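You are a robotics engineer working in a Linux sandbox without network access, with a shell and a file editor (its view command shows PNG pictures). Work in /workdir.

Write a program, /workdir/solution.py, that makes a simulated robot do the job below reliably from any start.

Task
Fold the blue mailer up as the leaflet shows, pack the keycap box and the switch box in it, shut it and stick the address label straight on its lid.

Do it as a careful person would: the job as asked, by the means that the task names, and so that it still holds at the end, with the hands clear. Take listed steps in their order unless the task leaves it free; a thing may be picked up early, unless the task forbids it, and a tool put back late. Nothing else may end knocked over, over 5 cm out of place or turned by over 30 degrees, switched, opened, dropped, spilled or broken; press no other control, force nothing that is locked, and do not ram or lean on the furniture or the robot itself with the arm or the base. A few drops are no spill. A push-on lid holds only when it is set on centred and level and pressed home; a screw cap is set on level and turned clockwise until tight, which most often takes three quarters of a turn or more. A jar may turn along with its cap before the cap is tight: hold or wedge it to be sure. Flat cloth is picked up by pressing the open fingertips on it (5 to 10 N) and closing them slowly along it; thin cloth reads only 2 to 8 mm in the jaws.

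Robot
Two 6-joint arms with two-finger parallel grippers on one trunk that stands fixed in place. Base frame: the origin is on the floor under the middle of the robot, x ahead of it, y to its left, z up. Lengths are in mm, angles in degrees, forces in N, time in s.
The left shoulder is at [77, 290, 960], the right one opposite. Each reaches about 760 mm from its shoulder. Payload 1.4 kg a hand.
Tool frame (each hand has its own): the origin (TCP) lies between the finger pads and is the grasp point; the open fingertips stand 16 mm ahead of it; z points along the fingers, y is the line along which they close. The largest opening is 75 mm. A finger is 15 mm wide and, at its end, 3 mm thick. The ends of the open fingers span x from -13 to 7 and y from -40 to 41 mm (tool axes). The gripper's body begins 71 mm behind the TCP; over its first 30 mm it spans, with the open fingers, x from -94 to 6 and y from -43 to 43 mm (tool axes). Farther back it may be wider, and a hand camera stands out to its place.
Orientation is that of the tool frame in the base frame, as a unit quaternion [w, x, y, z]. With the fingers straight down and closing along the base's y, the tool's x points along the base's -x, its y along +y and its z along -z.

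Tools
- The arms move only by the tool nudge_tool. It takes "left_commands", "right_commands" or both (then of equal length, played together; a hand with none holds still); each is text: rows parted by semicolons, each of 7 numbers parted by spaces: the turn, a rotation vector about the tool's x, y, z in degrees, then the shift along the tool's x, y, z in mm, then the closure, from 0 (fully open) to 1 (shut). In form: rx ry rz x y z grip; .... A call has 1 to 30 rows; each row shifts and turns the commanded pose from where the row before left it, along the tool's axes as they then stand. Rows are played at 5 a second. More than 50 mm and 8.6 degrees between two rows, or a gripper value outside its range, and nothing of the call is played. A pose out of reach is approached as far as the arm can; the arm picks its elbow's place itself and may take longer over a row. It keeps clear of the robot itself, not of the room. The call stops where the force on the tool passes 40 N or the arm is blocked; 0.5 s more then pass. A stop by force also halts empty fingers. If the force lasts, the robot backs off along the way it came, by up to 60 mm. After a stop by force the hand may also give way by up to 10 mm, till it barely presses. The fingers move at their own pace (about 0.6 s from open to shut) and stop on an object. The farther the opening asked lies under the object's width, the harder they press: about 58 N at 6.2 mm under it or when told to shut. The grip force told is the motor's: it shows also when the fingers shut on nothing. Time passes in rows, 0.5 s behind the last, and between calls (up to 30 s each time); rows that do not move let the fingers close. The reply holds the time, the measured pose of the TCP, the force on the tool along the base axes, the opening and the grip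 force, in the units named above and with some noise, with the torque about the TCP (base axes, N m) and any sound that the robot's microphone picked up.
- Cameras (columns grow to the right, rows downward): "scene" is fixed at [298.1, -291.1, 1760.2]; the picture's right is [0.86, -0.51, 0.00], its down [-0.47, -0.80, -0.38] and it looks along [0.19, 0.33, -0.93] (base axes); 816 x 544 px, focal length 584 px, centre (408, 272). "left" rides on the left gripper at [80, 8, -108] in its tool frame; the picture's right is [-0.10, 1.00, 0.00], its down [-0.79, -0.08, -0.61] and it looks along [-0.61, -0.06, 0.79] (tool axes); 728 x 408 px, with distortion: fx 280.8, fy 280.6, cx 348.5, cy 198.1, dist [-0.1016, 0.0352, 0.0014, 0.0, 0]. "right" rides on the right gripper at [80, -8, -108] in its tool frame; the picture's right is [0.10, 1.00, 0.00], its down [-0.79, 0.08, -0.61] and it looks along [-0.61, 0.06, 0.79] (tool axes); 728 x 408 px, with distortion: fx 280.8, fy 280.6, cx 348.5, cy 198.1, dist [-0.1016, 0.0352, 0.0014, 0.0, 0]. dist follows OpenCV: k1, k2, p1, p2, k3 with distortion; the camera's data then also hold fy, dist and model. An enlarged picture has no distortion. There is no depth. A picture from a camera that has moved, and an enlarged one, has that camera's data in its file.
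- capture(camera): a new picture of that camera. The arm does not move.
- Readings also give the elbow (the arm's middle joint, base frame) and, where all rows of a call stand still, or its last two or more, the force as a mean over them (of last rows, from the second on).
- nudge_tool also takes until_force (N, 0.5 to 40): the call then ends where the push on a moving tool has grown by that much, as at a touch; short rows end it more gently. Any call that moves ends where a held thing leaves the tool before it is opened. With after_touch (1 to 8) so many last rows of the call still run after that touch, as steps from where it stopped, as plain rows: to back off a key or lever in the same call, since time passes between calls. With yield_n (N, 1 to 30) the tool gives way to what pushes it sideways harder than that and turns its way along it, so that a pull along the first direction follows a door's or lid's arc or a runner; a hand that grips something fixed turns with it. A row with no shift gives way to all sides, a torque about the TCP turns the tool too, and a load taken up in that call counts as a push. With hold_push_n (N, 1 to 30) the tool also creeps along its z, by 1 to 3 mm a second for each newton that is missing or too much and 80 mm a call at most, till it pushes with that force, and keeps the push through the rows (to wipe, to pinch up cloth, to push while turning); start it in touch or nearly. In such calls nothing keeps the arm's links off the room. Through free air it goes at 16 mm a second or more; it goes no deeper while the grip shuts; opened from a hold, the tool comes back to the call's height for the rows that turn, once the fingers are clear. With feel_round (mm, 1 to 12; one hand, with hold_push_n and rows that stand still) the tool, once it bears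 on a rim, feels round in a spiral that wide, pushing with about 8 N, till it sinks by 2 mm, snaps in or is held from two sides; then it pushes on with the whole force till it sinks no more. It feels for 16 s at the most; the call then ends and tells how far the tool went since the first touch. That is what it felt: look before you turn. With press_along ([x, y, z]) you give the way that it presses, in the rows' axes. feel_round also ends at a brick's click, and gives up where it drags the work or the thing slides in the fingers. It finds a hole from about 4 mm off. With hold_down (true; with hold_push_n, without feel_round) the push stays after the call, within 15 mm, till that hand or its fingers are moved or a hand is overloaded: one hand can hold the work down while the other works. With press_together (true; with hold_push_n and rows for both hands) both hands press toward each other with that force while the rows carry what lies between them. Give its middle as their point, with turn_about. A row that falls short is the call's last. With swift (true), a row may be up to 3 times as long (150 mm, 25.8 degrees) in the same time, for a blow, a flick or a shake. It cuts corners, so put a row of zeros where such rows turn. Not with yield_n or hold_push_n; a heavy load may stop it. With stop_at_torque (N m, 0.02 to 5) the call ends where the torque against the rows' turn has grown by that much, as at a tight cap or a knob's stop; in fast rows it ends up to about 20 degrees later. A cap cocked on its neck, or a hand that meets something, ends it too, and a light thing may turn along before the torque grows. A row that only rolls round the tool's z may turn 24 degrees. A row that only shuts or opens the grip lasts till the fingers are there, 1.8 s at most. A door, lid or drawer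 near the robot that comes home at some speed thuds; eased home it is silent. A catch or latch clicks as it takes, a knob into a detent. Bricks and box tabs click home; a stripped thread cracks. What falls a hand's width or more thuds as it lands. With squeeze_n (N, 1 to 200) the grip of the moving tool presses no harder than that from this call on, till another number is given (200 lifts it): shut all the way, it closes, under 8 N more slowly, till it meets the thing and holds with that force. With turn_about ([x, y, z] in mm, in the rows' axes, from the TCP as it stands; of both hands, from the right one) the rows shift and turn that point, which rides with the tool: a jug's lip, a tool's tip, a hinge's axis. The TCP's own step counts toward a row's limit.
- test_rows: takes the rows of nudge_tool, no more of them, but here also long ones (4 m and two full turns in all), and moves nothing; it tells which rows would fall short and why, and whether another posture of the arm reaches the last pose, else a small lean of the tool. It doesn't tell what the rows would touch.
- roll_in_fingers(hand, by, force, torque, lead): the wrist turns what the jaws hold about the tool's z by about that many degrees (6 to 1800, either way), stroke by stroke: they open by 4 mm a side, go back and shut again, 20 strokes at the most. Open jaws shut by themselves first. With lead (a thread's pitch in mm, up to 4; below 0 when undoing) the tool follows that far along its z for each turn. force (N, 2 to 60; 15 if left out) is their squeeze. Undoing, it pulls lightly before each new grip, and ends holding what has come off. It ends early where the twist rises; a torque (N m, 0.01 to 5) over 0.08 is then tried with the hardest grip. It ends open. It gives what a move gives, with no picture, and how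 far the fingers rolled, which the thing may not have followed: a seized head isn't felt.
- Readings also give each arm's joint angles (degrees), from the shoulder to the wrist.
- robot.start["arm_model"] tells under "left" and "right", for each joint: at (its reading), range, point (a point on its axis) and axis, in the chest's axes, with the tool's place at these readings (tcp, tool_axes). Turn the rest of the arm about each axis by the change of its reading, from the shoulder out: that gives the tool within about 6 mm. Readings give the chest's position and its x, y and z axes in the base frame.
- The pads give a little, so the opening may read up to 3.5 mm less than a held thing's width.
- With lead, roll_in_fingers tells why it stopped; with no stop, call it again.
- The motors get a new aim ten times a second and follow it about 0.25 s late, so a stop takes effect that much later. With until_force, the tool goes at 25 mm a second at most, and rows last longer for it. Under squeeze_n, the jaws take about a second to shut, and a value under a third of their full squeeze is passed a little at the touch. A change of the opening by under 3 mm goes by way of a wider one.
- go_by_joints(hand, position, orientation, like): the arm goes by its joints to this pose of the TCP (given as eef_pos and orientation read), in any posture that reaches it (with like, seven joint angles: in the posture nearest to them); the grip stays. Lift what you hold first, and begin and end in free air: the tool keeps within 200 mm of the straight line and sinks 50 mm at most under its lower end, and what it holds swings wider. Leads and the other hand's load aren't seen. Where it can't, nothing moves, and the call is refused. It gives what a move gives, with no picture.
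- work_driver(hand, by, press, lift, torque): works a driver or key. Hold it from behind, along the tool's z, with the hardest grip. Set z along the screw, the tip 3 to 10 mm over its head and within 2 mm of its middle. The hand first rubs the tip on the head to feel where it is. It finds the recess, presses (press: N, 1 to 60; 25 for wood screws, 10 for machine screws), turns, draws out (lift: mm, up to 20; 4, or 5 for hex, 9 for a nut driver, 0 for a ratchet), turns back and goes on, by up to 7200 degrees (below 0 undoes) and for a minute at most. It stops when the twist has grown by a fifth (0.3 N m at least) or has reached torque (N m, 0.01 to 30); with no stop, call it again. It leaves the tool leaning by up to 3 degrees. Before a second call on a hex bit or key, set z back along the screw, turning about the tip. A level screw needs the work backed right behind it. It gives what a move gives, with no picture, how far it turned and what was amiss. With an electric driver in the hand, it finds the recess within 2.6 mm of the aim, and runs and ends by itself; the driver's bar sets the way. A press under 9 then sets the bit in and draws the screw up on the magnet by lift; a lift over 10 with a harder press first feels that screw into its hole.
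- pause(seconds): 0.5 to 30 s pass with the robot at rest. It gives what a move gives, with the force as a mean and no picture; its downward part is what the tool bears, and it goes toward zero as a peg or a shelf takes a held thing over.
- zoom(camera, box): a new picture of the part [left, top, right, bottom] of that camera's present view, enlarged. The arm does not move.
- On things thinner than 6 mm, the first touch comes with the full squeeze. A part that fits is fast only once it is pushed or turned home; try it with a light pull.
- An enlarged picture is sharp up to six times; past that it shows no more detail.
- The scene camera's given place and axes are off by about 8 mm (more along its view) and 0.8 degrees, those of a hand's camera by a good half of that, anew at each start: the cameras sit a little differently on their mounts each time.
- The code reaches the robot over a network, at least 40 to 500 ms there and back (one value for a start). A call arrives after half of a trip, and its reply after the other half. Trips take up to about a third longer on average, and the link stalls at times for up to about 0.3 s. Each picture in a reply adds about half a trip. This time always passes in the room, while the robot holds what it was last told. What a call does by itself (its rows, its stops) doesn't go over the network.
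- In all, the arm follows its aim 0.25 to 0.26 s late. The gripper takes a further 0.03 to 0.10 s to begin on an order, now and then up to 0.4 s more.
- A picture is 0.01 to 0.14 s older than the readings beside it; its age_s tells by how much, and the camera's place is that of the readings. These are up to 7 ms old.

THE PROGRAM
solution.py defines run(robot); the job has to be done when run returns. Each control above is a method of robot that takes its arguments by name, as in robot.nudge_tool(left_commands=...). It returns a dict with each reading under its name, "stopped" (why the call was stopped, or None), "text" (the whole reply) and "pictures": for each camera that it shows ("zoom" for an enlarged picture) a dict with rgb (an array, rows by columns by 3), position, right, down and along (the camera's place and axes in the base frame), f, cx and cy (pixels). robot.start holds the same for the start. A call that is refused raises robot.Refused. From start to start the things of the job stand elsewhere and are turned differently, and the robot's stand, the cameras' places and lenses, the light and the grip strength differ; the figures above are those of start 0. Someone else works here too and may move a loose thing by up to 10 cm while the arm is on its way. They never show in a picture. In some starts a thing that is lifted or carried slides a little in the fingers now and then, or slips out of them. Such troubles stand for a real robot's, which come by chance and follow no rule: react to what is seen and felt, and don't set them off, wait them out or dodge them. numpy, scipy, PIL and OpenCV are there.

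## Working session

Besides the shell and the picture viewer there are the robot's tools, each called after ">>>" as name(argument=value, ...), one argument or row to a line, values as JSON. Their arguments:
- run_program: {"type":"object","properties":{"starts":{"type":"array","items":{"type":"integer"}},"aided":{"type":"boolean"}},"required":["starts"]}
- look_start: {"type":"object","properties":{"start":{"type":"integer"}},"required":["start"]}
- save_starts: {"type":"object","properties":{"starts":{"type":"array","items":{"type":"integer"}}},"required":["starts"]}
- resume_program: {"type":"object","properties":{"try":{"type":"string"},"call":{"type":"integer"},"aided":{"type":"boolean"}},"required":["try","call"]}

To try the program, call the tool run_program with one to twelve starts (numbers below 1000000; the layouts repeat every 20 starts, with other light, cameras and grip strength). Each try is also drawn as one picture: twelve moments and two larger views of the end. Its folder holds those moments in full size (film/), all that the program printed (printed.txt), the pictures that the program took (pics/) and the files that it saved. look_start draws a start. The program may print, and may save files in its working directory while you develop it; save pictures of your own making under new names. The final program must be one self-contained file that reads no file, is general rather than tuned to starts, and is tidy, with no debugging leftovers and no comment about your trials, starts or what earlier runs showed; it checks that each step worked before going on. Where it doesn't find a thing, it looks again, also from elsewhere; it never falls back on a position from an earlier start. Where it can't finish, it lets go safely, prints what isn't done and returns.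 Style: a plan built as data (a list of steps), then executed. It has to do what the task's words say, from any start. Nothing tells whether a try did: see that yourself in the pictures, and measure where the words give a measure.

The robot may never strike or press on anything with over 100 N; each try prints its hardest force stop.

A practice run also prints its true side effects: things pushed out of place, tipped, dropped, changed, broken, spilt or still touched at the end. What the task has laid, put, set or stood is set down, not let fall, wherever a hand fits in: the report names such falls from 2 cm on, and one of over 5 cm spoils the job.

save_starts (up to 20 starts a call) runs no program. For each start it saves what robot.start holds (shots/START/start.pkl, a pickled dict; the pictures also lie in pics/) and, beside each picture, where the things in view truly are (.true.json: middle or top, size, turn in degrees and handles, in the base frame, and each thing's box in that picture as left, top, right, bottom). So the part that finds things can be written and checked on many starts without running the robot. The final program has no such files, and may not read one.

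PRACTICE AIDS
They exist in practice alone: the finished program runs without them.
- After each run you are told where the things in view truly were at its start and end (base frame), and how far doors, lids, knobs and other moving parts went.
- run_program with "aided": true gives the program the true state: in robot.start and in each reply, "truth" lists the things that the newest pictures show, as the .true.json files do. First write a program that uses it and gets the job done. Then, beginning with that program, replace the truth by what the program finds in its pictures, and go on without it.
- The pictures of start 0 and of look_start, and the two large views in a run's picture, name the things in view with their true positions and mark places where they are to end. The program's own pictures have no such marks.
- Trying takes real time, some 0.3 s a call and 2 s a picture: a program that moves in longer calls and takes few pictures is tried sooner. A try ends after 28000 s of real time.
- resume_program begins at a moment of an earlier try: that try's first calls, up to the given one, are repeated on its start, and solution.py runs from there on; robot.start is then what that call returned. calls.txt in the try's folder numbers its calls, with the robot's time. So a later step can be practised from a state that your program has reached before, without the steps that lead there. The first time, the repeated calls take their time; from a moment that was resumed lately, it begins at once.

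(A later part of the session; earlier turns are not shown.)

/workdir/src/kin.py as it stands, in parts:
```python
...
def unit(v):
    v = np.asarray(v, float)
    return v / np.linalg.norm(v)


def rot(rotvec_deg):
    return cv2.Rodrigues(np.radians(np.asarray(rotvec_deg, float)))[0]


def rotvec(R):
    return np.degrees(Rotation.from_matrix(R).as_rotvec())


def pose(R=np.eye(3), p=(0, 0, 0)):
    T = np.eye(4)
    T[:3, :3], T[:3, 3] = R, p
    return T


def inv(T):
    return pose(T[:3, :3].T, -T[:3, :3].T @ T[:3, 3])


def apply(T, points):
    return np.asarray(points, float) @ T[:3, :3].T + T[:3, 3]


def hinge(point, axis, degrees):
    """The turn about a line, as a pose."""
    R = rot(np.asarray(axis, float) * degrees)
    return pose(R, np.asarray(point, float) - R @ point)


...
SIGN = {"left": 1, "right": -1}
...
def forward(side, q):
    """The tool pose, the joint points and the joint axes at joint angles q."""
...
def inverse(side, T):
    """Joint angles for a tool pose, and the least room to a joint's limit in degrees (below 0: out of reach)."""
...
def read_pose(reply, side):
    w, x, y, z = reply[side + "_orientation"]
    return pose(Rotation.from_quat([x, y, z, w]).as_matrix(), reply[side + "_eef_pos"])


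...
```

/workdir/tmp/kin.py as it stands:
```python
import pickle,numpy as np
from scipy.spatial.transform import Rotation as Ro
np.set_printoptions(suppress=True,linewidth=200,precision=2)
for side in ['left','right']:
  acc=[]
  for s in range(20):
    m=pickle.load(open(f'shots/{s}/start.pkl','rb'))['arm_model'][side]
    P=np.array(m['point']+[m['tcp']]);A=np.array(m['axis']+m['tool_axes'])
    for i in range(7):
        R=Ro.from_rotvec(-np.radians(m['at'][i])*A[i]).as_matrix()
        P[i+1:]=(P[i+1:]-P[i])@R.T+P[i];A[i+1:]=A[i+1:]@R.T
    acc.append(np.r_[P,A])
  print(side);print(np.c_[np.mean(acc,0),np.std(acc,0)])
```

>>> run_program(
  starts=[7],
)

```text
start 7: the program ran to its end; ended at 43 s after 32 calls; force stops 0; side effects: none; picture: runs/003_start7/film.png
truly, at the start (base frame, mm): blue mailer middle [344.0, 116.0, 741.0], turned -94.0 degrees; keycap box middle [550.0, 369.0, 748.0], turned 58.0 degrees; blue mailer inside top [348.0, 115.0, 743.0], turned -94.0 degrees; switch box middle [297.0, -141.0, 748.0], turned 44.0 degrees; address label middle [437.0, -98.0, 815.0], turned -118.0 degrees; blue mailer left outer wall middle [351.0, 224.0, 741.0], turned to -0.0 degrees (shut 90.0, open 0.0); blue mailer left wall top middle [353.0, 256.0, 741.0], turned to -0.0 degrees (shut 90.0, open 0.0); blue mailer left front ear middle [273.0, 219.0, 741.0], turned to -0.0 degrees (shut 90.0, open 0.0); blue mailer left inner wall middle [355.0, 287.0, 741.0], turned to -0.0 degrees (shut 90.0, open 0.0); blue mailer left back ear middle [428.0, 209.0, 741.0], turned to 0.0 degrees (shut 90.0, open 0.0); blue mailer front wall middle [266.0, 121.0, 741.0], turned to 0.0 degrees (shut 90.0, open 0.0); blue mailer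 back wall middle [423.0, 111.0, 741.0], turned to -0.0 degrees (shut 90.0, open 0.0); blue mailer left lid wing middle [506.0, 195.0, 741.0], turned to 0.0 degrees (shut 90.0, open 0.0); processor middle [445.0, -465.0, 757.0], turned -90.0 degrees; blue mailer lid middle [500.0, 106.0, 741.0], turned to -0.0 degrees (shut 90.0, open 0.0); chip heat sink middle [445.0, -395.0, 748.0], turned -90.0 degrees
truly, at the end (base frame, mm): blue mailer middle [344.0, 116.0, 741.0], turned -94.0 degrees; keycap box middle [550.0, 369.0, 748.0], turned 58.0 degrees; blue mailer inside top [348.0, 115.0, 743.0], turned -94.0 degrees; switch box middle [297.0, -141.0, 748.0], turned 44.0 degrees; address label middle [437.0, -98.0, 815.0], turned -118.0 degrees; processor middle [445.0, -465.0, 757.0], turned -90.0 degrees; chip heat sink middle [445.0, -395.0, 748.0], turned -90.0 degrees; blue mailer back wall middle [423.0, 111.0, 741.0], turned to -0.0 degrees (shut 90.0, open 0.0); processor rest middle [445.0, -465.0, 747.0], turned -90.0 degrees; blue mailer lid middle [500.0, 106.0, 741.0], turned to -0.0 degrees (shut 90.0, open 0.0); blue mailer right back ear middle [415.0, 12.0, 741.0], turned to 0.0 degrees (shut 90.0, open 0.0); blue mailer right lid wing middle [495.0, 16.0, 741.0], turned to 0.0 degrees (shut 90.0, open 0.0); blue mailer left back ear middle [428.0, 209.0, 741.0], turned to 0.0 degrees (shut 90.0, open 0.0); blue mailer left lid wing middle [506.0, 195.0, 741.0], turned to 0.0 degrees (shut 90.0, open 0.0); blue mailer tuck flap middle [574.0, 101.0, 741.0], turned to -0.0 degrees (shut 90.0, open 0.0); blue mailer right outer wall middle [337.0, 7.0, 741.0], turned to -0.0 degrees (shut 90.0, open 0.0)
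truly, parts that move: blue mailer left outer wall turns from 90 (shut) to 0 (open) degrees: -0 at the start, -0 to -0 on the way, -0 at the end; blue mailer left wall top turns from 90 (shut) to 0 (open) degrees: -0 at the start, -0 to -0 on the way, -0 at the end; blue mailer left front ear turns from 90 (shut) to 0 (open) degrees: -0 at the start, -0 to -0 on the way, -0 at the end; blue mailer left inner wall turns from 90 (shut) to 0 (open) degrees: -0 at the start, -0 to -0 on the way, -0 at the end; blue mailer left back ear turns from 90 (shut) to 0 (open) degrees: 0 at the start, 0 to 0 on the way, 0 at the end; blue mailer front wall turns from 90 (shut) to 0 (open) degrees: 0 at the start, 0 to 0 on the way, 0 at the end; blue mailer back wall turns from 90 (shut) to 0 (open) degrees: -0 at the start, -0 to -0 on the way, -0 at the end; blue mailer left lid wing turns from 90 (shut) to 0 (open) degrees: 0 at the start, 0 to 0 on the way, 0 at the end
err [-4.  -0.6  0.1] [0.5 0.2 0.1] dq [ 0.5 -0.6  0.7  0.1  0.5  0.6] [-3.9, -0.2, -0.7]
left t 8.1 real 1.0 None [] err [ 1.  -0.7  0.4] [0.5 0.1 0.1] dq [ 0.4  0.4 -0.5  0.3  0.5  0.5] [1.5, -1.0, 1.1]
left t 9.4 real 1.3 None [] err [ 0.7 -0.2 -1.1] [0.6 0.7 0.1] dq [ 0.2  0.9 -0.6  0.5  0.4  0.3] [2.1, -0.7, 0.2]
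left t 10.8 real 1.0 None [] err [-0.2 -0.3 -0.5] [0.6 0.5 0.1] dq [ 0.3  0.6 -0.4  0.6  0.5  0.4] [1.8, -1.3, 0.4]
left t 12.2 real 1.8 None [] err [-0.2 -0.9 -0.5] [0.6 0.6 0.2] dq [ 0.4  0.6 -0.5  0.6  0.5  0.6] [2.8, -0.8, -0.6]
left t 13.4 real 1.1 None [] err [-0.4  2.5 -0.6] [ 0.6  0.6 -0.1] dq [-0.2  0.5 -0.3  0.6  0.5 -0.3] [2.7, 0.2, 0.1]
left t 14.7 real 1.0 None [] err [-1.3  3.1 -0.6] [ 0.6  0.6 -0.3] dq [-0.3  0.3 -0.1  0.5  0.4 -0.6] [1.4, 0.8, -0.4]
left t 16.0 real 1.1 None [] err [-1.9  2.5 -4.4] [ 0.6  0.8 -0.3] dq [-0.1  0.7  0.5 -0.2  0.4 -0.5] [0.4, 0.7, -2.0]
left t 17.2 real 1.6 None [] err [-1.   1.7 -5. ] [ 0.6  0.7 -0.3] dq [ 0.   0.9  0.4 -0.4  0.4 -0.4] [0.0, 0.3, -1.9]
left t 18.5 real 1.0 None [] err [ 0.6  1.5 -0.7] [ 0.5  0.5 -0.2] dq [ 0.   0.6 -0.4  0.3  0.4 -0.4] [2.6, -0.5, 0.2]
left t 19.8 real 1.2 None [] err [0.4 1.6 0.9] [ 0.5  0.2 -0.3] dq [ 0.   0.2 -0.4  0.5  0.4 -0.4] [0.6, -0.8, 1.0]
left t 21.2 real 1.2 None [] err [0.8 1.4 3. ] [ 0.5 -0.6 -0.3] dq [ 0.  -0.6 -0.2  0.3  0.4 -0.3] [3.5, -0.2, 1.2]
left t 22.7 real 1.9 None [] err [-1.1  1.5 -5.4] [ 0.5  0.5 -0.3] dq [ 0.   0.7  0.7 -0.8  0.4 -0.3] [0.3, 0.5, -2.0]
(array([ 17.4,  26.6, 132. , -82.7,  57. , 159.8]), np.float64(-41.82124705486859))
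left t 26.4 real 2.8 None [] err [-42.4  47.3 -36.1] [ 26.3  -6.7 -16.5] dq [-13.5 -13.5  -2.6  47.8 -30.6 -42.6] [0.0, 1.2, 1.5]
(array([ 17.4,  26.6, 132. , -82.7,  57. , 159.8]), np.float64(-41.82124705486859))
left t 29.6 real 1.7 None [] err [-41.9  46.9 -38.7] [ 26.3  -6.3 -16.6] dq [-13.4 -13.1  -2.5  47.5 -30.6 -42.3] [-1.2, 0.4, 1.7]
(array([ 13.9,  16.4, 128.5, -69.6,  53.6,  70.9]), np.float64(18.401530633979874))
left t 34.6 real 3.1 None [] err [-41.9  46.7 -48.6] [ 25.5  -3.9 -17.1] dq [ -8.6  -8.6  -6.2  48.3 -26.1 -41.5] [2.3, -0.2, -1.3]
(array([  25.9,   17.7,  139.5,  -80.1,   65.2, -112.4]), np.float64(5.562327828073052))
left t 40.6 real 4.2 None [] err [-42.4  44.1 -38.1] [ 10.5  18.8 -17.4] dq [-14.4 -18.7   4.6  39.1 -31.4  -4.8] [-0.2, 0.4, 2.1]
4.18 times; it has an f, cx and cy of its own dict_keys(['stopped', 'text', '4.18 times; it has an f, cx and cy of its own', 'pictures'])
```

```bash
cd /workdir; cat runs/003*/printed.txt | head -45; ls runs/003* runs/003*/pics
```

```text
left t 1.1 real 1.1 None [] err [-1.  -1.6 -0.1] [0.5 0.5 0.1] dq [ 0.6  0.3 -0.3  0.5  0.4  0.7] [-0.6, -0.6, 0.4]
t: 1.1
left_eef_pos: [299.0, 248.4, 899.9]
left_orientation: [-0.004, -0.001, 1.0, 0.004]
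left_wrist_force: [-0.6, -0.6, 0.4]
left_wrist_torque: [0.05, 0.0, 0.09]
left_grip_width: 74.9
left_grip_force: 0.1
left_joint angles: [10.6, 6.8, 0.0, 115.9, 57.8, 90.4, 10.7]
left_elbow: [112.6, 289.8, 1223.0]
right_eef_pos: [291.2, -419.7, 995.6]
right_orientation: [-0.004, 0.002, 1.0, -0.006]
right_wrist_force: [0.0, -0.3, -0.2]
right_wrist_torque: [-0.01, 0.02, -0.02]
right_grip_width: 75.1
right_grip_force: 0.1
right_joint angles: [-23.0, 6.2, 0.0, 94.5, 79.3, 90.8, -22.9]
right_elbow: [104.5, -318.1, 1223.1]
left joints allow a turn about the tool's z of: [130.0, -110.0]
chest position: [0.1, 0.1, 960.0]
chest axes: [[1.0, 0.0, 0.0], [0.0, 1.0, 0.0], [0.0, 0.0, 1.0]]
left t 2.2 real 0.9 None [] err [-1.2 -1.6 -0.1] [0.6 0.5 0.2] dq [ 0.6  0.3 -0.3  0.5  0.5  0.8] [2.6, -0.8, 0.7]
left t 3.3 real 0.9 None [] err [-1.2 -1.5 -0.1] [0.6 0.5 0.2] dq [ 0.6  0.3 -0.2  0.5  0.5  0.8] [1.9, -0.8, -0.2]
left t 4.4 real 0.9 None [] err [-1.3 -1.5 -0.1] [0.6 0.5 0.2] dq [ 0.6  0.3 -0.2  0.5  0.4  0.8] [2.2, -1.5, 0.8]
left t 5.6 real 1.0 None [] err [-5.7 -0.6 -0.3] [0.5 0.5 0.1] dq [ 0.6 -0.6  0.8  0.3  0.5  0.7] [-3.3, -0.2, -0.7]
left t 6.9 real 1.7 None [] err [-4.  -0.6  0.1] [0.5 0.2 0.1] dq [ 0.5 -0.6  0.7  0.1  0.5  0.6] [-3.9, -0.2, -0.7]
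left t 8.1 real 1.0 None [] err [ 1.  -0.7  0.4] [0.5 0.1 0.1] dq [ 0.4  0.4 -0.5  0.3  0.5  0.5] [1.5, -1.0, 1.1]
left t 9.4 real 1.3 None [] err [ 0.7 -0.2 -1.1] [0.6 0.7 0.1] dq [ 0.2  0.9 -0.6  0.5  0.4  0.3] [2.1, -0.7, 0.2]
left t 10.8 real 1.0 None [] err [-0.2 -0.3 -0.5] [0.6 0.5 0.1] dq [ 0.3  0.6 -0.4  0.6  0.5  0.4] [1.8, -1.3, 0.4]
left t 12.2 real 1.8 None [] err [-0.2 -0.9 -0.5] [0.6 0.6 0.2] dq [ 0.4  0.6 -0.5  0.6  0.5  0.6] [2.8, -0.8, -0.6]
left t 13.4 real 1.1 None [] err [-0.4  2.5 -0.6] [ 0.6  0.6 -0.1] dq [-0.2  0.5 -0.3  0.6  0.5 -0.3] [2.7, 0.2, 0.1]
left t 14.7 real 1.0 None [] err [-1.3  3.1 -0.6] [ 0.6  0.6 -0.3] dq [-0.3  0.3 -0.1  0.5  0.4 -0.6] [1.4, 0.8, -0.4]
left t 16.0 real 1.1 None [] err [-1.9  2.5 -4.4] [ 0.6  0.8 -0.3] dq [-0.1  0.7  0.5 -0.2  0.4 -0.5] [0.4, 0.7, -2.0]
left t 17.2 real 1.6 None [] err [-1.   1.7 -5. ] [ 0.6  0.7 -0.3] dq [ 0.   0.9  0.4 -0.4  0.4 -0.4] [0.0, 0.3, -1.9]
left t 18.5 real 1.0 None [] err [ 0.6  1.5 -0.7] [ 0.5  0.5 -0.2] dq [ 0.   0.6 -0.4  0.3  0.4 -0.4] [2.6, -0.5, 0.2]
left t 19.8 real 1.2 None [] err [0.4 1.6 0.9] [ 0.5  0.2 -0.3] dq [ 0.   0.2 -0.4  0.5  0.4 -0.4] [0.6, -0.8, 1.0]
left t 21.2 real 1.2 None [] err [0.8 1.4 3. ] [ 0.5 -0.6 -0.3] dq [ 0.  -0.6 -0.2  0.3  0.4 -0.3] [3.5, -0.2, 1.2]
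left t 22.7 real 1.9 None [] err [-1.1  1.5 -5.4] [ 0.5  0.5 -0.3] dq [ 0.   0.7  0.7 -0.8  0.4 -0.3] [0.3, 0.5, -2.0]
(array([ 17.4,  26.6, 132. , -82.7,  57. , 159.8]), np.float64(-41.82124705486859))
left t 26.4 real 2.8 None [] err [-42.4  47.3 -36.1] [ 26.3  -6.7 -16.5] dq [-13.5 -13.5  -2.6  47.8 -30.6 -42.6] [0.0, 1.2, 1.5]
(array([ 17.4,  26.6, 132. , -82.7,  57. , 159.8]), np.float64(-41.82124705486859))
left t 29.6 real 1.7 None [] err [-41.9  46.9 -38.7] [ 26.3  -6.3 -16.6] dq [-13.4 -13.1  -2.5  47.5 -30.6 -42.3] [-1.2, 0.4, 1.7]
(array([ 13.9,  16.4, 128.5, -69.6,  53.6,  70.9]), np.float64(18.401530633979874))
left t 34.6 real 3.1 None [] err [-41.9  46.7 -48.6] [ 25.5  -3.9 -17.1] dq [ -8.6  -8.6  -6.2  48.3 -26.1 -41.5] [2.3, -0.2, -1.3]
(array([  25.9,   17.7,  139.5,  -80.1,   65.2, -112.4]), np.float64(5.562327828073052))
runs/003_start7:
calls.txt
film
film.png
log.pkl
pics
printed.txt
solution.py

runs/003_start7/pics:
000_left.json
000_left.png
000_right.json
000_right.png
000_scene.json
000_scene.png
025_zoom.json
025_zoom.png
026_zoom.json
026_zoom.png
028_zoom.json
028_zoom.png
029_zoom.json
029_zoom.png
032_zoom.json
032_zoom.png
033_zoom.json
033_zoom.png
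036_zoom.json
036_zoom.png
037_zoom.json
037_zoom.png
038_left.json
038_left.png
039_zoom.json
039_zoom.png
```

```bash
cd /workdir; cat > tmp/mont.py <<'E'
import sys,glob
from PIL import Image,ImageDraw
# usage: mont.py out cols width files...
out,cols,w=sys.argv[1],int(sys.argv[2]),int(sys.argv[3]);fs=sys.argv[4:]
h=w*2//3;rows=(len(fs)+cols-1)//cols
W=Image.new('RGB',(cols*w,rows*h))
for i,f in enumerate(fs):
    im=Image.open(f).convert('RGB');s=min(w/im.width,h/im.height);im=im.resize((int(im.width*s),int(im.height*s)),Image.LANCZOS)
    im=im.point(lambda v:255*(v/255)**0.75)
    ImageDraw.Draw(im).text((3,3),f.split('/')[-1][:-4],fill=(255,255,0))
    W.paste(im,(w*(i%cols),h*(i//cols)))
W.save(out)
E
python3 tmp/mont.py tmp/a.png 3 560 runs/003_start7/pics/0[23]*.png
```

```text
(no output)
```

View /workdir/tmp/a.png

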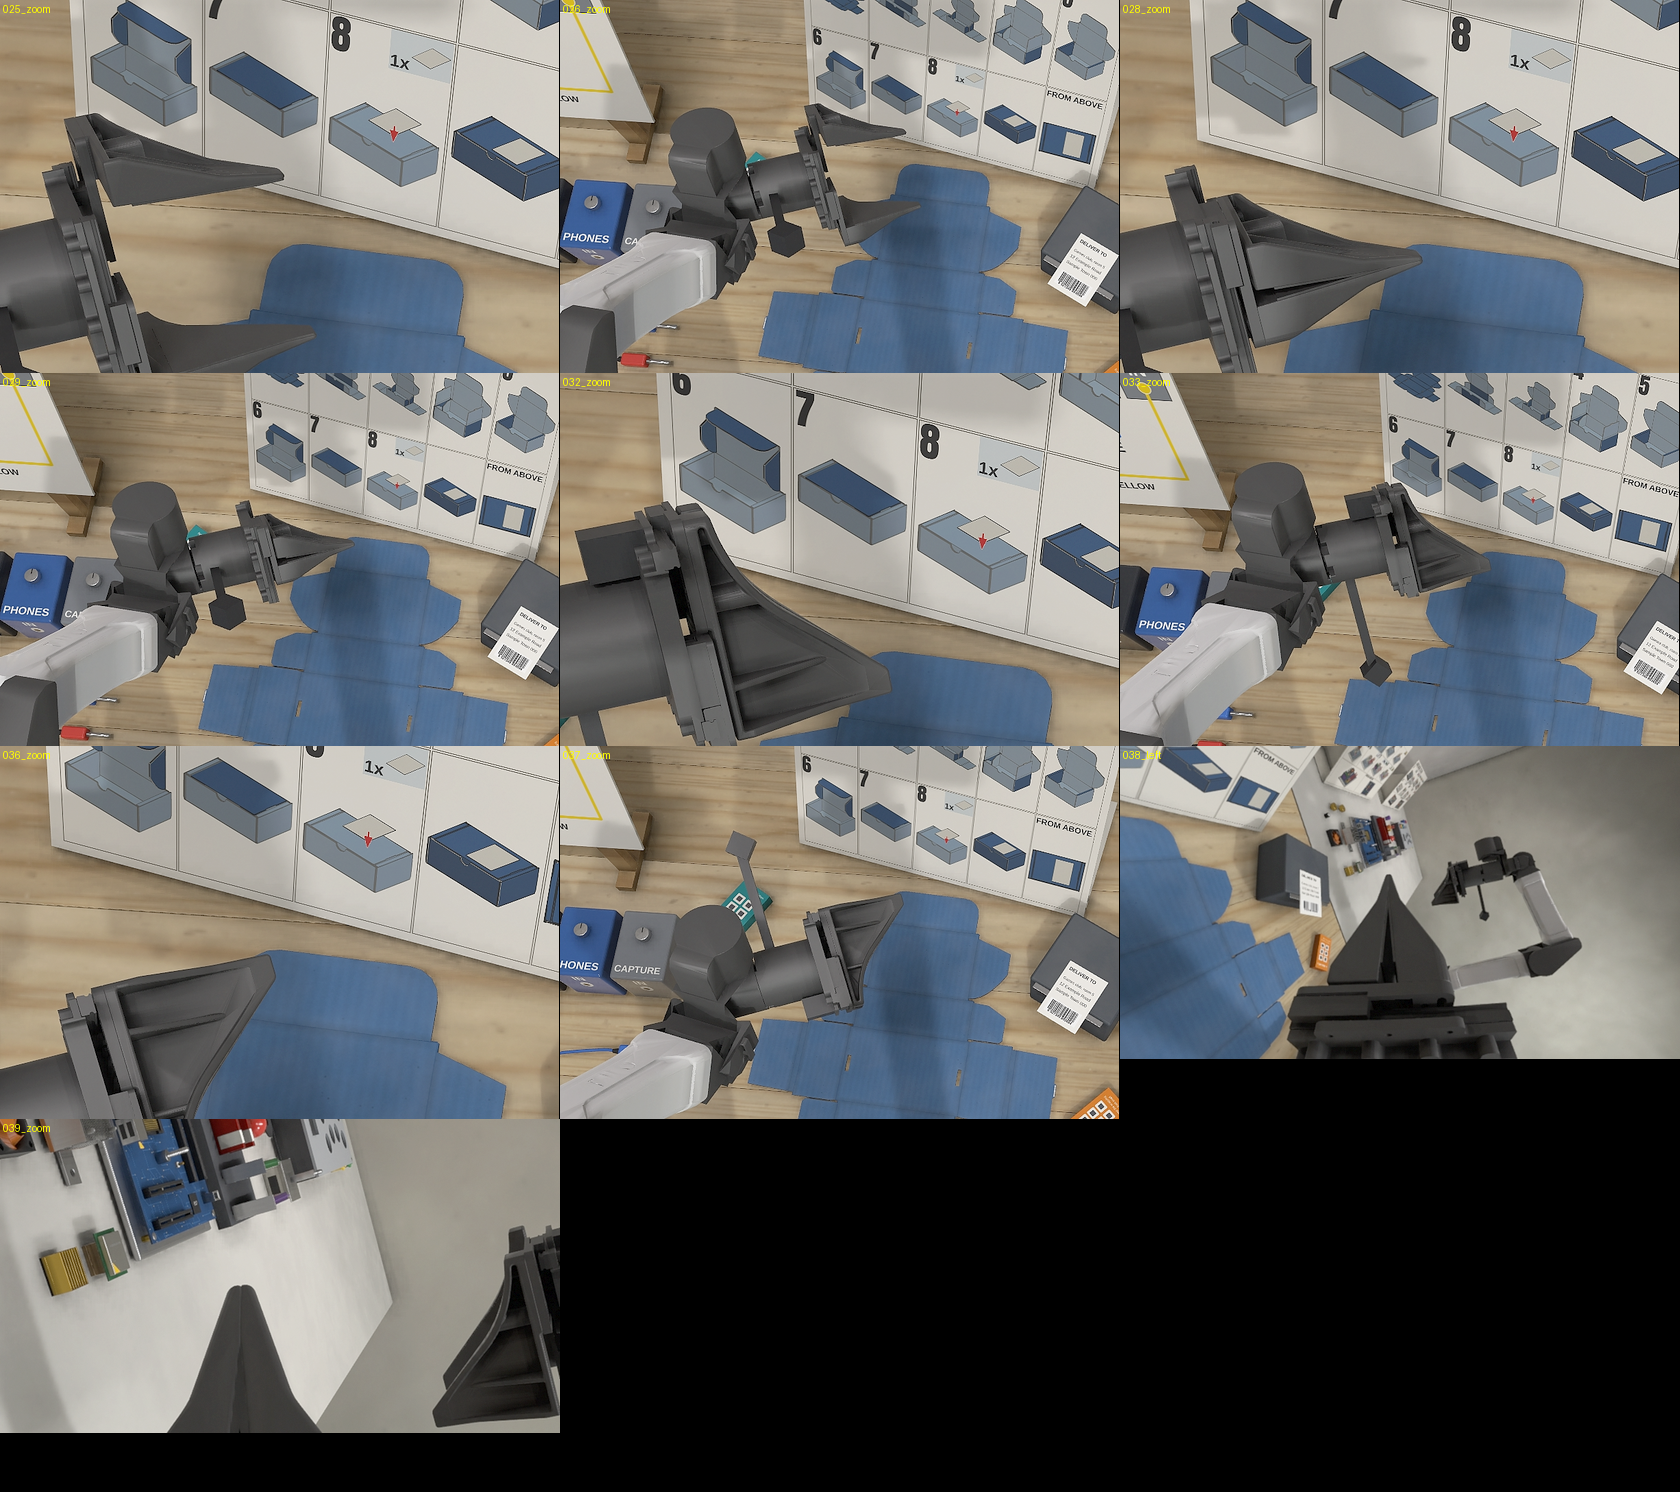

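```bash
cd /workdir; cat > src/model.py <<'E'


# ---------------------------------------------------------------- the mailer's cut
# Mailer frame: origin in the middle of the floor panel, x to the right, y to the back, z up.

CARD = 2.9


def both_halves(right_half):
    return right_half + [(-x, y) for x, y in right_half[::-1]]


def make_panels():
    """name: (parent, hinge point, hinge axis, outline), all as in the flat blank."""
    notch = [(10.5 * np.sin(a), -107.1 + 10.5 * np.cos(a)) for a in np.radians([12, 38, 64, 90])]
    corner = [(43.2 + 21 * np.cos(a), 233.7 + 21 * np.sin(a)) for a in np.radians([0, 22.5, 45, 67.5, 90])]
    panels = {
        "floor": (None, None, None, both_halves([(80.25, -50.5), (80.25, 50.5)])),
        "front": ("floor", (0, -50.5, 0), (-1, 0, 0), both_halves(notch + [(76.85, -107.1), (76.85, -50.5)])),
        "back": ("floor", (0, 50.5, 0), (1, 0, 0), both_halves([(76.85, 50.5), (76.85, 107.3)])),
        "lid": ("back", (0, 107.3, 0), (1, 0, 0), both_halves([(69.3, 107.3), (69.3, 204.7)])),
        "tuck": ("lid", (0, 204.7, 0), (1, 0, 0), both_halves([(64.2, 204.7)] + corner)),
    }
    ear = [(76.85, 53.4), (118.6, 53.4), (122.6, 57.5), (122.6, 88.6), (97.5, 103.2), (76.85, 104.4)]
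    sided = {
        "front ear": ("front", 76.85, [(x, -y) for x, y in ear[::-1]]),
        "back ear": ("back", 76.85, ear),
        "wing": ("lid", 69.1, [(69.1, 109.5), (76.8, 110.6), (82.4, 113.1), (91.5, 119.2), (100, 127.5),
                               (110.3, 140.5), (116, 150.4), (116, 180.9), (69.1, 197.8)]),
        "outer": ("floor", 80.25, [(80.25, -50.5), (85, -51.9), (137.3, -51.9), (137.3, 51.9), (85, 51.9), (80.25, 50.5)]),
        "top": ("outer", 137.3, [(137.3, -47.7), (144.05, -47.7), (144.05, 47.7), (137.3, 47.7)]),
        "inner": ("top", 144.05, [(144.05, -47.7), (197.9, -44.5), (197.9, -10.3), (200.9, -7.7),
                                  (200.9, 7.7), (197.9, 10.3), (197.9, 44.5), (144.05, 47.7)]),
    }
    for side, s in (("left", -1), ("right", 1)):
        for name, (parent, x, outline) in sided.items():
            parent = f"{side} {parent}" if parent in sided else parent
            panels[f"{side} {name}"] = (parent, (s * x, 0, 0), (0, -s, 0), [(s * u, v) for u, v in outline[::s]])
    return panels


PANELS = make_panels()
SLOTS = [[(s * x, y) for x, y in [(71, -10.8), (71, 10.8), (75.8, 10.8), (75.8, -10.8)][::s]] for s in (-1, 1)]


def panel_poses(angles):
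    """For each panel, the pose that takes its flat points to their folded place."""
    poses = {}
    for name, (parent, point, axis, _) in PANELS.items():
        poses[name] = poses[parent] @ hinge(point, axis, angles.get(name, 0.0)) if parent else np.eye(4)
    return poses


def edge_samples(outlines, step=5.0):
    """Points on the upper and lower edges of anticlockwise outlines, and the edges' directions."""
    points, tangents = [], []
    for outline in outlines:
        for a, b in zip(np.array(outline), np.roll(outline, -1, axis=0)):
            count = max(1, round(np.linalg.norm(b - a) / step))
            for s in (np.arange(count) + 0.5) / count:
                for z in (-CARD / 2, CARD / 2):
                    points.append([*(a + s * (b - a)), z])
                    tangents.append([*unit(b - a), 0])
    return np.array(points), np.array(tangents)


EDGES = {name: edge_samples([panel[3]]) for name, panel in PANELS.items()}
E
cat > src/vision.py <<'E'


# ---------------------------------------------------------------- pictures

class View:
    """A picture with its lens; points are given in the camera's own frame."""

    def __init__(self, picture):
        self.rgb = np.asarray(picture["rgb"], np.float32)
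        self.told = pose(Rotation.from_matrix(np.c_[picture["right"], picture["down"], picture["along"]]).as_matrix(),
                         picture["position"])
        self.focal = np.array([picture["f"], picture.get("fy", picture["f"])])
        self.centre = np.array([picture["cx"], picture["cy"]]) - 0.5
        self.dist = np.asarray(picture.get("dist", np.zeros(5)), float)
        self.size = np.array(self.rgb.shape[1::-1])

    def project(self, points):
        points = np.asarray(points, float)
        xy = np.clip(points[..., :2] / np.maximum(points[..., 2:], 1.0), -3, 3)
        x, y = xy[..., 0], xy[..., 1]
        k1, k2, p1, p2, k3 = self.dist
        r2 = np.minimum(x * x + y * y, 3.5)
        radial = 1 + r2 * (k1 + r2 * (k2 + r2 * k3))
        bent = np.stack([x * radial + 2 * p1 * x * y + p2 * (r2 + 2 * x * x),
                         y * radial + 2 * p2 * x * y + p1 * (r2 + 2 * y * y)], -1)
        return bent * self.focal + self.centre

    def holds(self, pixels, margin=2):
        return ((pixels > margin) & (pixels < self.size - 1 - margin)).all(-1)

    def sample(self, pixels, image=None):
        pixels = pixels.astype(np.float32)
        return cv2.remap(self.rgb if image is None else image, pixels[..., 0], pixels[..., 1], cv2.INTER_LINEAR)


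def chroma(rgb):
    """Logarithms of blue over red and of blue over green."""
    logs = np.log(rgb + 4.0)
    return logs[..., 2] - logs[..., 0], logs[..., 2] - logs[..., 1]


def is_blue(rgb):
    over_red, over_green = chroma(rgb)
    return (over_red > 0.42) & (over_green > 0.17)


def is_wood(rgb):
    over_red, over_green = chroma(rgb)
    return (over_red < -0.2) & (over_red > -1.1) & (over_green < -0.13)


def outline_points(view, T, angles, parts):
    """The model's edge samples that lie on its silhouette: panels' indices, pixels and outward normals."""
    poses = {name: T @ P for name, P in panel_poses(angles).items()}
    mask = np.zeros(view.size[::-1], np.uint8)
    pixels = {name: view.project(apply(poses[name], EDGES[name][0])) for name in PANELS}
    for ring in pixels.values():
        for face in (ring[::2], ring[1::2], (ring[::2] + ring[1::2]) / 2):
            cv2.fillPoly(mask, [np.round(face * 8).astype(np.int32)], 255, shift=3)
    chosen, places, normals = {}, [], []
    for name in parts:
        points, tangents = EDGES[name]
        here = pixels[name]
        along = view.project(apply(poses[name], points + tangents)) - here
        normal = along[:, ::-1] * (1, -1) / np.maximum(np.linalg.norm(along, axis=1, keepdims=True), 1e-6)
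        ahead, behind = (view.sample(here[:, None] + normal[:, None] * np.array([[2.0], [3.5], [5.0]]) * s, mask).max(1) > 60
                         for s in (1, -1))
        normal[ahead] *= -1
        twin = here.reshape(-1, 2, 2)[:, ::-1].reshape(-1, 2)
        keep = (ahead != behind) & (((here - twin) * normal).sum(1) >= 0) & view.holds(here)
        chosen[name] = np.flatnonzero(keep)
        places.append(here[keep])
        normals.append(normal[keep])
    return chosen, np.concatenate(places), np.concatenate(normals)


def find_edges(view, pixels, normals, reach):
    """How far along each normal the nearest step from blue card to the table lies; nan where there is none."""
    steps = np.arange(-reach - 4, reach + 4.1, 0.5)
    line = view.sample(pixels[:, None] + steps[:, None] * normals[:, None])
    blue, wood, red = is_blue(line), is_wood(line), line[..., 0]
    count = len(steps) - 16
    part = lambda values, shift: values[:, 8 + shift:8 + shift + count]
    slope = lambda shift: part(red, shift + 2) - part(red, shift - 2)
    low, mid, high = slope(-1), slope(0), slope(1)
    good = ((part(blue, -8) | part(blue, -5)) & (part(wood, 8) | part(wood, 5)) & (mid >= low) & (mid > high)
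            & (mid > 0.3 * (part(red, 7) - part(red, -7))) & (mid > 8))
    shifts = steps[8:8 + count] + 0.25 * (high - low) / np.maximum(2 * mid - low - high, 1e-3)
    best = np.where(good, np.abs(shifts), np.inf).argmin(1)
    rows = np.arange(len(pixels))
    return np.where(good[rows, best], shifts[rows, best], np.nan)


def fit_outline(views, model, sigma, parts=tuple(PANELS), reaches=(40, 25, 14, 8, 4, 3), start=None):
    """Fit parameters with zero-mean priors of spread sigma, so that the model's silhouette meets the pictures'.

    model(x) gives the mailer's pose in each camera and the creases' angles.
    Returns x, its covariance, and for each panel how many of its silhouette points fit and how many there are.
    """
    sigma = np.asarray(sigma, float)
    x = np.zeros(len(sigma)) if start is None else np.array(start, float)
    for reach in reaches:
        cameras, angles = model(x)
        marks = []
        for view, T in zip(views, cameras):
            chosen, pixels, normals = outline_points(view, T, angles, parts)
            shifts = find_edges(view, pixels, normals, reach) if len(pixels) else np.zeros(0)
            marks.append((chosen, pixels + shifts[:, None] * normals, normals))

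        def misses(x):
            cameras, angles = model(x)
            poses, out = panel_poses(angles), []
            for view, T, (chosen, targets, normals) in zip(views, cameras, marks):
                points = np.concatenate([apply(T @ poses[name], EDGES[name][0][i]) for name, i in chosen.items()])
                out.append(((view.project(points) - targets) * normals).sum(1))
            return np.nan_to_num(np.concatenate(out), nan=1e3)

        miss = misses(x)
        J = np.stack([(misses(x + 0.01 * e) - miss) / 0.01 for e in np.eye(len(x))], 1)
        dx = np.zeros(len(x))
        for scale in np.array([1, 0.6, 0.4, 0.3, 0.25, 0.25]) * reach:
            weight = 1 / (1 + ((miss + J @ dx) / scale) ** 2) ** 2 / (2 * scale) ** 2
            H = J.T @ (J * weight[:, None]) + np.diag(sigma ** -2)
            dx = -np.linalg.solve(H, J.T @ (weight * miss) + x / sigma ** 2)
        x = x + dx
    fits = np.abs(misses(x)) < 1.5
    owner = np.array([name for chosen, _, _ in marks for name, i in chosen.items() for _ in i], str)
    return x, np.linalg.inv(H), {name: (int(fits[owner == name].sum()), int((owner == name).sum())) for name in parts}


def twist(x):
    """A small pose from a shift and a rotation vector."""
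    return pose(rot(x[3:6]), x[:3])
E
cat > tmp/e2.py <<'E'

import pickle,time,os
def run(robot):
    np.set_printoptions(suppress=True,linewidth=200,precision=1)
    log=[('start',robot.start)]
    cmd={s:read_pose(robot.start,s) for s in SIGN}
    def go(side,T,grip=0,extra=1,**kw):
        A=cmd[side];qa=inverse(side,A)[0];qb=inverse(side,T)[0]
        n=int(max(np.linalg.norm(T[:3,3]-A[:3,3])/70,np.linalg.norm(rotvec(A[:3,:3].T@T[:3,:3]))/14))+2
        rows=[];P=A
        for i in range(1,n+1):
            Q=forward(side,qa+(qb-qa)*i/n)[0];D=inv(P)@Q;P=Q
            rows.append(' '.join('%.3f'%v for v in [*rotvec(D[:3,:3]),*D[:3,3],grip]))
        rows+=['0 0 0 0 0 0 %g'%grip]*extra
        r=robot.nudge_tool(**{side+'_commands':';'.join(rows)},swift=True,**kw);cmd[side]=T
        if r['stopped'] or 'short' in r['text']: print(r['text'][:300])
        r['cmd']=T
        return r
    def zoom_at(p,w):
        c=robot.start['pictures']['scene'];d=np.array(p)-c['position'];z=d@c['along'];u=d@c['right']/z*c['f']+c['cx'];v=d@c['down']/z*c['f']+c['cy']
        return robot.zoom(camera='scene',box=[int(u-w*.75),int(v-w/2),int(u+w*.75),int(v+w/2)])
    D=np.diag([-1.,1,-1])
    m=[t for t in robot.start['truth'] if t['name']=='blue mailer'][0]
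    M=pose(rot((0,0,m['yaw'])),m['centre'])
    park=lambda side:pose(rot((0,0,40*SIGN[side]))@D,(230,450*SIGN[side],1000))
    for side in SIGN: go(side,park(side))
    log.append(('scene',zoom_at(apply(M,(0,70,0)),270)))
    rng=np.random.default_rng(1)
    for side in SIGN:
        k=0
        while k<16:
            p=apply(M,rng.uniform((-100,-60,50),(100,100,130)))
            R=rot(np.r_[rng.normal(0,22,2),0])@rot((0,0,rng.uniform(-150,150)))@D
            T=pose(R,p)
            if inverse(side,T)[1]<8 or R[2,2]>-0.6 or R[2,0]<-0.2: continue
            k+=1
            r=go(side,T,k%2);c=robot.capture(camera=side);r['pictures']=c['pictures'];log.append((side,r))
        go(side,park(side))
    c=robot.start['pictures']['scene']
    for ax,g in [(0,0),(0,1),(1,1)]:
        best=None
        for i in range(3000):
            p=rng.uniform((300,-50,950),(560,200,1200));view=unit(p-c['position']);z=unit(np.cross(view,rng.normal(size=3)))
            x=-view if ax==0 else np.cross(view,z)*rng.choice([-1,1])
            T=pose(np.c_[x,np.cross(z,x),z],p);mm=inverse('left',T)[1]
            d=p-c['position']
            if abs(d@c['down']/(d@c['along'])*c['f'])>170: continue
            if best is None or mm>best[0]: best=(mm,T)
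        r=go('left',best[1],g,3)
        r['pictures']=zoom_at(apply(best[1],(-30,0,-40)),135)['pictures'];log.append(('profile',r))
    pickle.dump(log,open('log.pkl','wb'))
E
cat src/kin.py tmp/e2.py > solution.py
```

```text
(no output)
```

>>> run_program(
  starts=[7,10,16],
  aided=true,
)

```text
start 7: the program ran to its end; ended at 116 s after 75 calls; force stops 0; side effects: none; picture: runs/004_start7/film.png
truly, at the start (base frame, mm): blue mailer middle [344.0, 116.0, 741.0], turned -94.0 degrees; keycap box middle [550.0, 369.0, 748.0], turned 58.0 degrees; blue mailer inside top [348.0, 115.0, 743.0], turned -94.0 degrees; switch box middle [297.0, -141.0, 748.0], turned 44.0 degrees; address label middle [437.0, -98.0, 815.0], turned -118.0 degrees; blue mailer left outer wall middle [351.0, 224.0, 741.0], turned to -0.0 degrees (shut 90.0, open 0.0); blue mailer left wall top middle [353.0, 256.0, 741.0], turned to -0.0 degrees (shut 90.0, open 0.0); blue mailer left front ear middle [273.0, 219.0, 741.0], turned to -0.0 degrees (shut 90.0, open 0.0); blue mailer left inner wall middle [355.0, 287.0, 741.0], turned to -0.0 degrees (shut 90.0, open 0.0); blue mailer left back ear middle [428.0, 209.0, 741.0], turned to 0.0 degrees (shut 90.0, open 0.0); blue mailer front wall middle [266.0, 121.0, 741.0], turned to 0.0 degrees (shut 90.0, open 0.0); blue mailer back wall middle [423.0, 111.0, 741.0], turned to -0.0 degrees (shut 90.0, open 0.0); blue mailer left lid wing middle [506.0, 195.0, 741.0], turned to 0.0 degrees (shut 90.0, open 0.0); processor middle [445.0, -465.0, 757.0], turned -90.0 degrees; blue mailer lid middle [500.0, 106.0, 741.0], turned to -0.0 degrees (shut 90.0, open 0.0); chip heat sink middle [445.0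, -395.0, 748.0], turned -90.0 degrees
truly, at the end (base frame, mm): blue mailer middle [344.0, 116.0, 741.0], turned -94.0 degrees; keycap box middle [550.0, 369.0, 748.0], turned 58.0 degrees; blue mailer inside top [348.0, 115.0, 743.0], turned -94.0 degrees; switch box middle [297.0, -141.0, 748.0], turned 44.0 degrees; address label middle [437.0, -98.0, 815.0], turned -118.0 degrees; processor middle [445.0, -465.0, 757.0], turned -90.0 degrees; processor rest middle [445.0, -465.0, 747.0], turned -90.0 degrees; chip heat sink middle [445.0, -395.0, 748.0], turned -90.0 degrees; processor cooler middle [555.0, -465.0, 761.0], turned -90.0 degrees; cooler fan middle [555.0, -375.0, 747.0], turned -90.0 degrees; mainboard test rig middle [530.0, -630.0, 765.0], turned -90.0 degrees; label feeder middle [475.0, -119.0, 777.0], turned -118.0 degrees; blue mailer right wall top middle [335.0, -25.0, 741.0], turned to -0.0 degrees (shut 90.0, open 0.0); blue mailer right inner wall middle [333.0, -56.0, 741.0], turned to -0.0 degrees (shut 90.0, open 0.0); blue mailer right outer wall middle [337.0, 7.0, 741.0], turned to -0.0 degrees (shut 90.0, open 0.0)
truly, parts that move: blue mailer left outer wall turns from 90 (shut) to 0 (open) degrees: -0 at the start, -0 to -0 on the way, -0 at the end; blue mailer left wall top turns from 90 (shut) to 0 (open) degrees: -0 at the start, -0 to -0 on the way, -0 at the end; blue mailer left front ear turns from 90 (shut) to 0 (open) degrees: -0 at the start, -0 to -0 on the way, -0 at the end; blue mailer left inner wall turns from 90 (shut) to 0 (open) degrees: -0 at the start, -0 to -0 on the way, -0 at the end; blue mailer left back ear turns from 90 (shut) to 0 (open) degrees: 0 at the start, 0 to 0 on the way, 0 at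 the end; blue mailer front wall turns from 90 (shut) to 0 (open) degrees: 0 at the start, 0 to 0 on the way, 0 at the end; blue mailer back wall turns from 90 (shut) to 0 (open) degrees: -0 at the start, -0 to -0 on the way, -0 at the end; blue mailer left lid wing turns from 90 (shut) to 0 (open) degrees: 0 at the start, 0 to 0 on the way, 0 at the end

start 10: the program ran to its end; ended at 119 s after 75 calls; force stops 0; side effects: none; picture: runs/004_start10/film.png
truly, at the start (base frame, mm): blue mailer middle [302.0, 50.0, 741.0], turned -88.0 degrees; keycap box middle [575.0, 260.0, 748.0], turned -105.0 degrees; blue mailer inside top [306.0, 50.0, 743.0], turned -88.0 degrees; switch box middle [386.0, -183.0, 748.0], turned -41.0 degrees; address label middle [466.0, -133.0, 815.0], turned -86.0 degrees; blue mailer left back ear middle [377.0, 151.0, 741.0], turned to 0.0 degrees (shut 90.0, open 0.0); blue mailer left wall top middle [298.0, 191.0, 741.0], turned to -0.0 degrees (shut 90.0, open 0.0); blue mailer left outer wall middle [299.0, 159.0, 741.0], turned to -0.0 degrees (shut 90.0, open 0.0); blue mailer left inner wall middle [297.0, 222.0, 741.0], turned to -0.0 degrees (shut 90.0, open 0.0); blue mailer right inner wall middle [307.0, -121.0, 741.0], turned to -0.0 degrees (shut 90.0, open 0.0); blue mailer right wall top middle [306.0, -90.0, 741.0], turned to -0.0 degrees (shut 90.0, open 0.0); label feeder middle [509.0, -130.0, 777.0], turned -86.0 degrees; blue mailer left lid wing middle [456.0, 145.0, 741.0], turned to 0.0 degrees (shut 90.0, open 0.0); blue mailer right outer wall middle [305.0, -59.0, 741.0], turned to -0.0 degrees (shut 90.0, open 0.0); blue mailer right back ear middle [383.0, -46.0,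 741.0], turned to 0.0 degrees (shut 90.0, open 0.0); blue mailer left front ear middle [222.0, 147.0, 741.0], turned to -0.0 degrees (shut 90.0, open 0.0)
truly, at the end (base frame, mm): blue mailer middle [302.0, 50.0, 741.0], turned -88.0 degrees; keycap box middle [575.0, 260.0, 748.0], turned -105.0 degrees; blue mailer inside top [306.0, 50.0, 743.0], turned -88.0 degrees; switch box middle [386.0, -183.0, 748.0], turned -41.0 degrees; address label middle [466.0, -133.0, 815.0], turned -86.0 degrees; processor middle [495.0, -465.0, 757.0], turned -90.0 degrees; chip heat sink middle [495.0, -395.0, 748.0], turned -90.0 degrees; blue mailer right inner wall middle [307.0, -121.0, 741.0], turned to -0.0 degrees (shut 90.0, open 0.0); processor cooler middle [605.0, -465.0, 761.0], turned -90.0 degrees
truly, parts that move: blue mailer left back ear turns from 90 (shut) to 0 (open) degrees: 0 at the start, 0 to 0 on the way, 0 at the end; blue mailer left wall top turns from 90 (shut) to 0 (open) degrees: -0 at the start, -0 to -0 on the way, -0 at the end; blue mailer left outer wall turns from 90 (shut) to 0 (open) degrees: -0 at the start, -0 to -0 on the way, -0 at the end; blue mailer left inner wall turns from 90 (shut) to 0 (open) degrees: -0 at the start, -0 to -0 on the way, -0 at the end; blue mailer right inner wall turns from 90 (shut) to 0 (open) degrees: -0 at the start, -0 to -0 on the way, -0 at the end; blue mailer right wall top turns from 90 (shut) to 0 (open) degrees: -0 at the start, -0 to -0 on the way, -0 at the end; blue mailer left lid wing turns from 90 (shut) to 0 (open) degrees: 0 at the start, 0 to 0 on the way, 0 at the end; blue mailer right outer wall turns from 90 (shut) to 0 (open) degrees: -0 at the start, -0 to -0 on the way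, -0 at the end

start 16: the program ran to its end; ended at 100 s after 75 calls; force stops 0; side effects: none; picture: runs/004_start16/film.png
truly, at the start (base frame, mm): blue mailer middle [410.0, 19.0, 741.0], turned -62.0 degrees; keycap box middle [628.0, 242.0, 748.0], turned -110.0 degrees; blue mailer inside top [413.0, 20.0, 743.0], turned -62.0 degrees; switch box middle [400.0, -291.0, 748.0], turned 157.0 degrees; address label middle [600.0, -189.0, 815.0], turned -68.0 degrees; blue mailer left wall top middle [344.0, 143.0, 741.0], turned to -0.0 degrees (shut 90.0, open 0.0); blue mailer left outer wall middle [359.0, 115.0, 741.0], turned to -0.0 degrees (shut 90.0, open 0.0); blue mailer left inner wall middle [330.0, 171.0, 741.0], turned to -0.0 degrees (shut 90.0, open 0.0); blue mailer left front ear middle [295.0, 70.0, 741.0], turned to -0.0 degrees (shut 90.0, open 0.0); blue mailer left back ear middle [433.0, 142.0, 741.0], turned to 0.0 degrees (shut 90.0, open 0.0); blue mailer front wall middle [340.0, -18.0, 741.0], turned to 0.0 degrees (shut 90.0, open 0.0); blue mailer right front ear middle [387.0, -105.0, 741.0], turned to -0.0 degrees (shut 90.0, open 0.0); blue mailer back wall middle [480.0, 55.0, 741.0], turned to -0.0 degrees (shut 90.0, open 0.0); blue mailer left lid wing middle [507.0, 171.0, 741.0], turned to 0.0 degrees (shut 90.0, open 0.0); blue mailer right outer wall middle [460.0, -78.0, 741.0], turned to -0.0 degrees (shut 90.0, open 0.0); blue mailer right wall top middle [475.0, -106.0, 741.0], turned to -0.0 degrees (shut 90.0, open 0.0)
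truly, at the end (base frame, mm): blue mailer middle [414.0, 27.0, 741.0], turned -64.0 degrees; keycap box middle [628.0, 242.0, 748.0], turned -110.0 degrees; blue mailer inside top [418.0, 28.0, 743.0], turned -64.0 degrees; switch box middle [400.0, -291.0, 748.0], turned 157.0 degrees; address label middle [600.0, -189.0, 815.0], turned -68.0 degrees; chip heat sink middle [595.0, -495.0, 748.0], turned -90.0 degrees; processor middle [595.0, -565.0, 757.0], turned -90.0 degrees; blue mailer left back ear middle [441.0, 149.0, 742.0], turned to 0.0 degrees (shut 90.0, open 0.0)
truly, parts that move: blue mailer left wall top turns from 90 (shut) to 0 (open) degrees: -0 at the start, -0 to -0 on the way, -0 at the end; blue mailer left outer wall turns from 90 (shut) to 0 (open) degrees: -0 at the start, -0 to -0 on the way, 0 at the end; blue mailer left inner wall turns from 90 (shut) to 0 (open) degrees: -0 at the start, -0 to -0 on the way, -0 at the end; blue mailer left front ear turns from 90 (shut) to 0 (open) degrees: -0 at the start, -0 to -0 on the way, 0 at the end; blue mailer left back ear turns from 90 (shut) to 0 (open) degrees: 0 at the start, 0 to 0 on the way, 0 at the end; blue mailer front wall turns from 90 (shut) to 0 (open) degrees: 0 at the start, 0 to 0.1 on the way, 0.1 at the end; blue mailer right front ear turns from 90 (shut) to 0 (open) degrees: -0 at the start, -0 to -0 on the way, 0 at the end; blue mailer back wall turns from 90 (shut) to 0 (open) degrees: -0 at the start, -0 to -0 on the way, -0 at the end
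```

```bash
cd /workdir; ls runs
```

```text
002_start7
003_start7
004_start10
004_start16
004_start7
```

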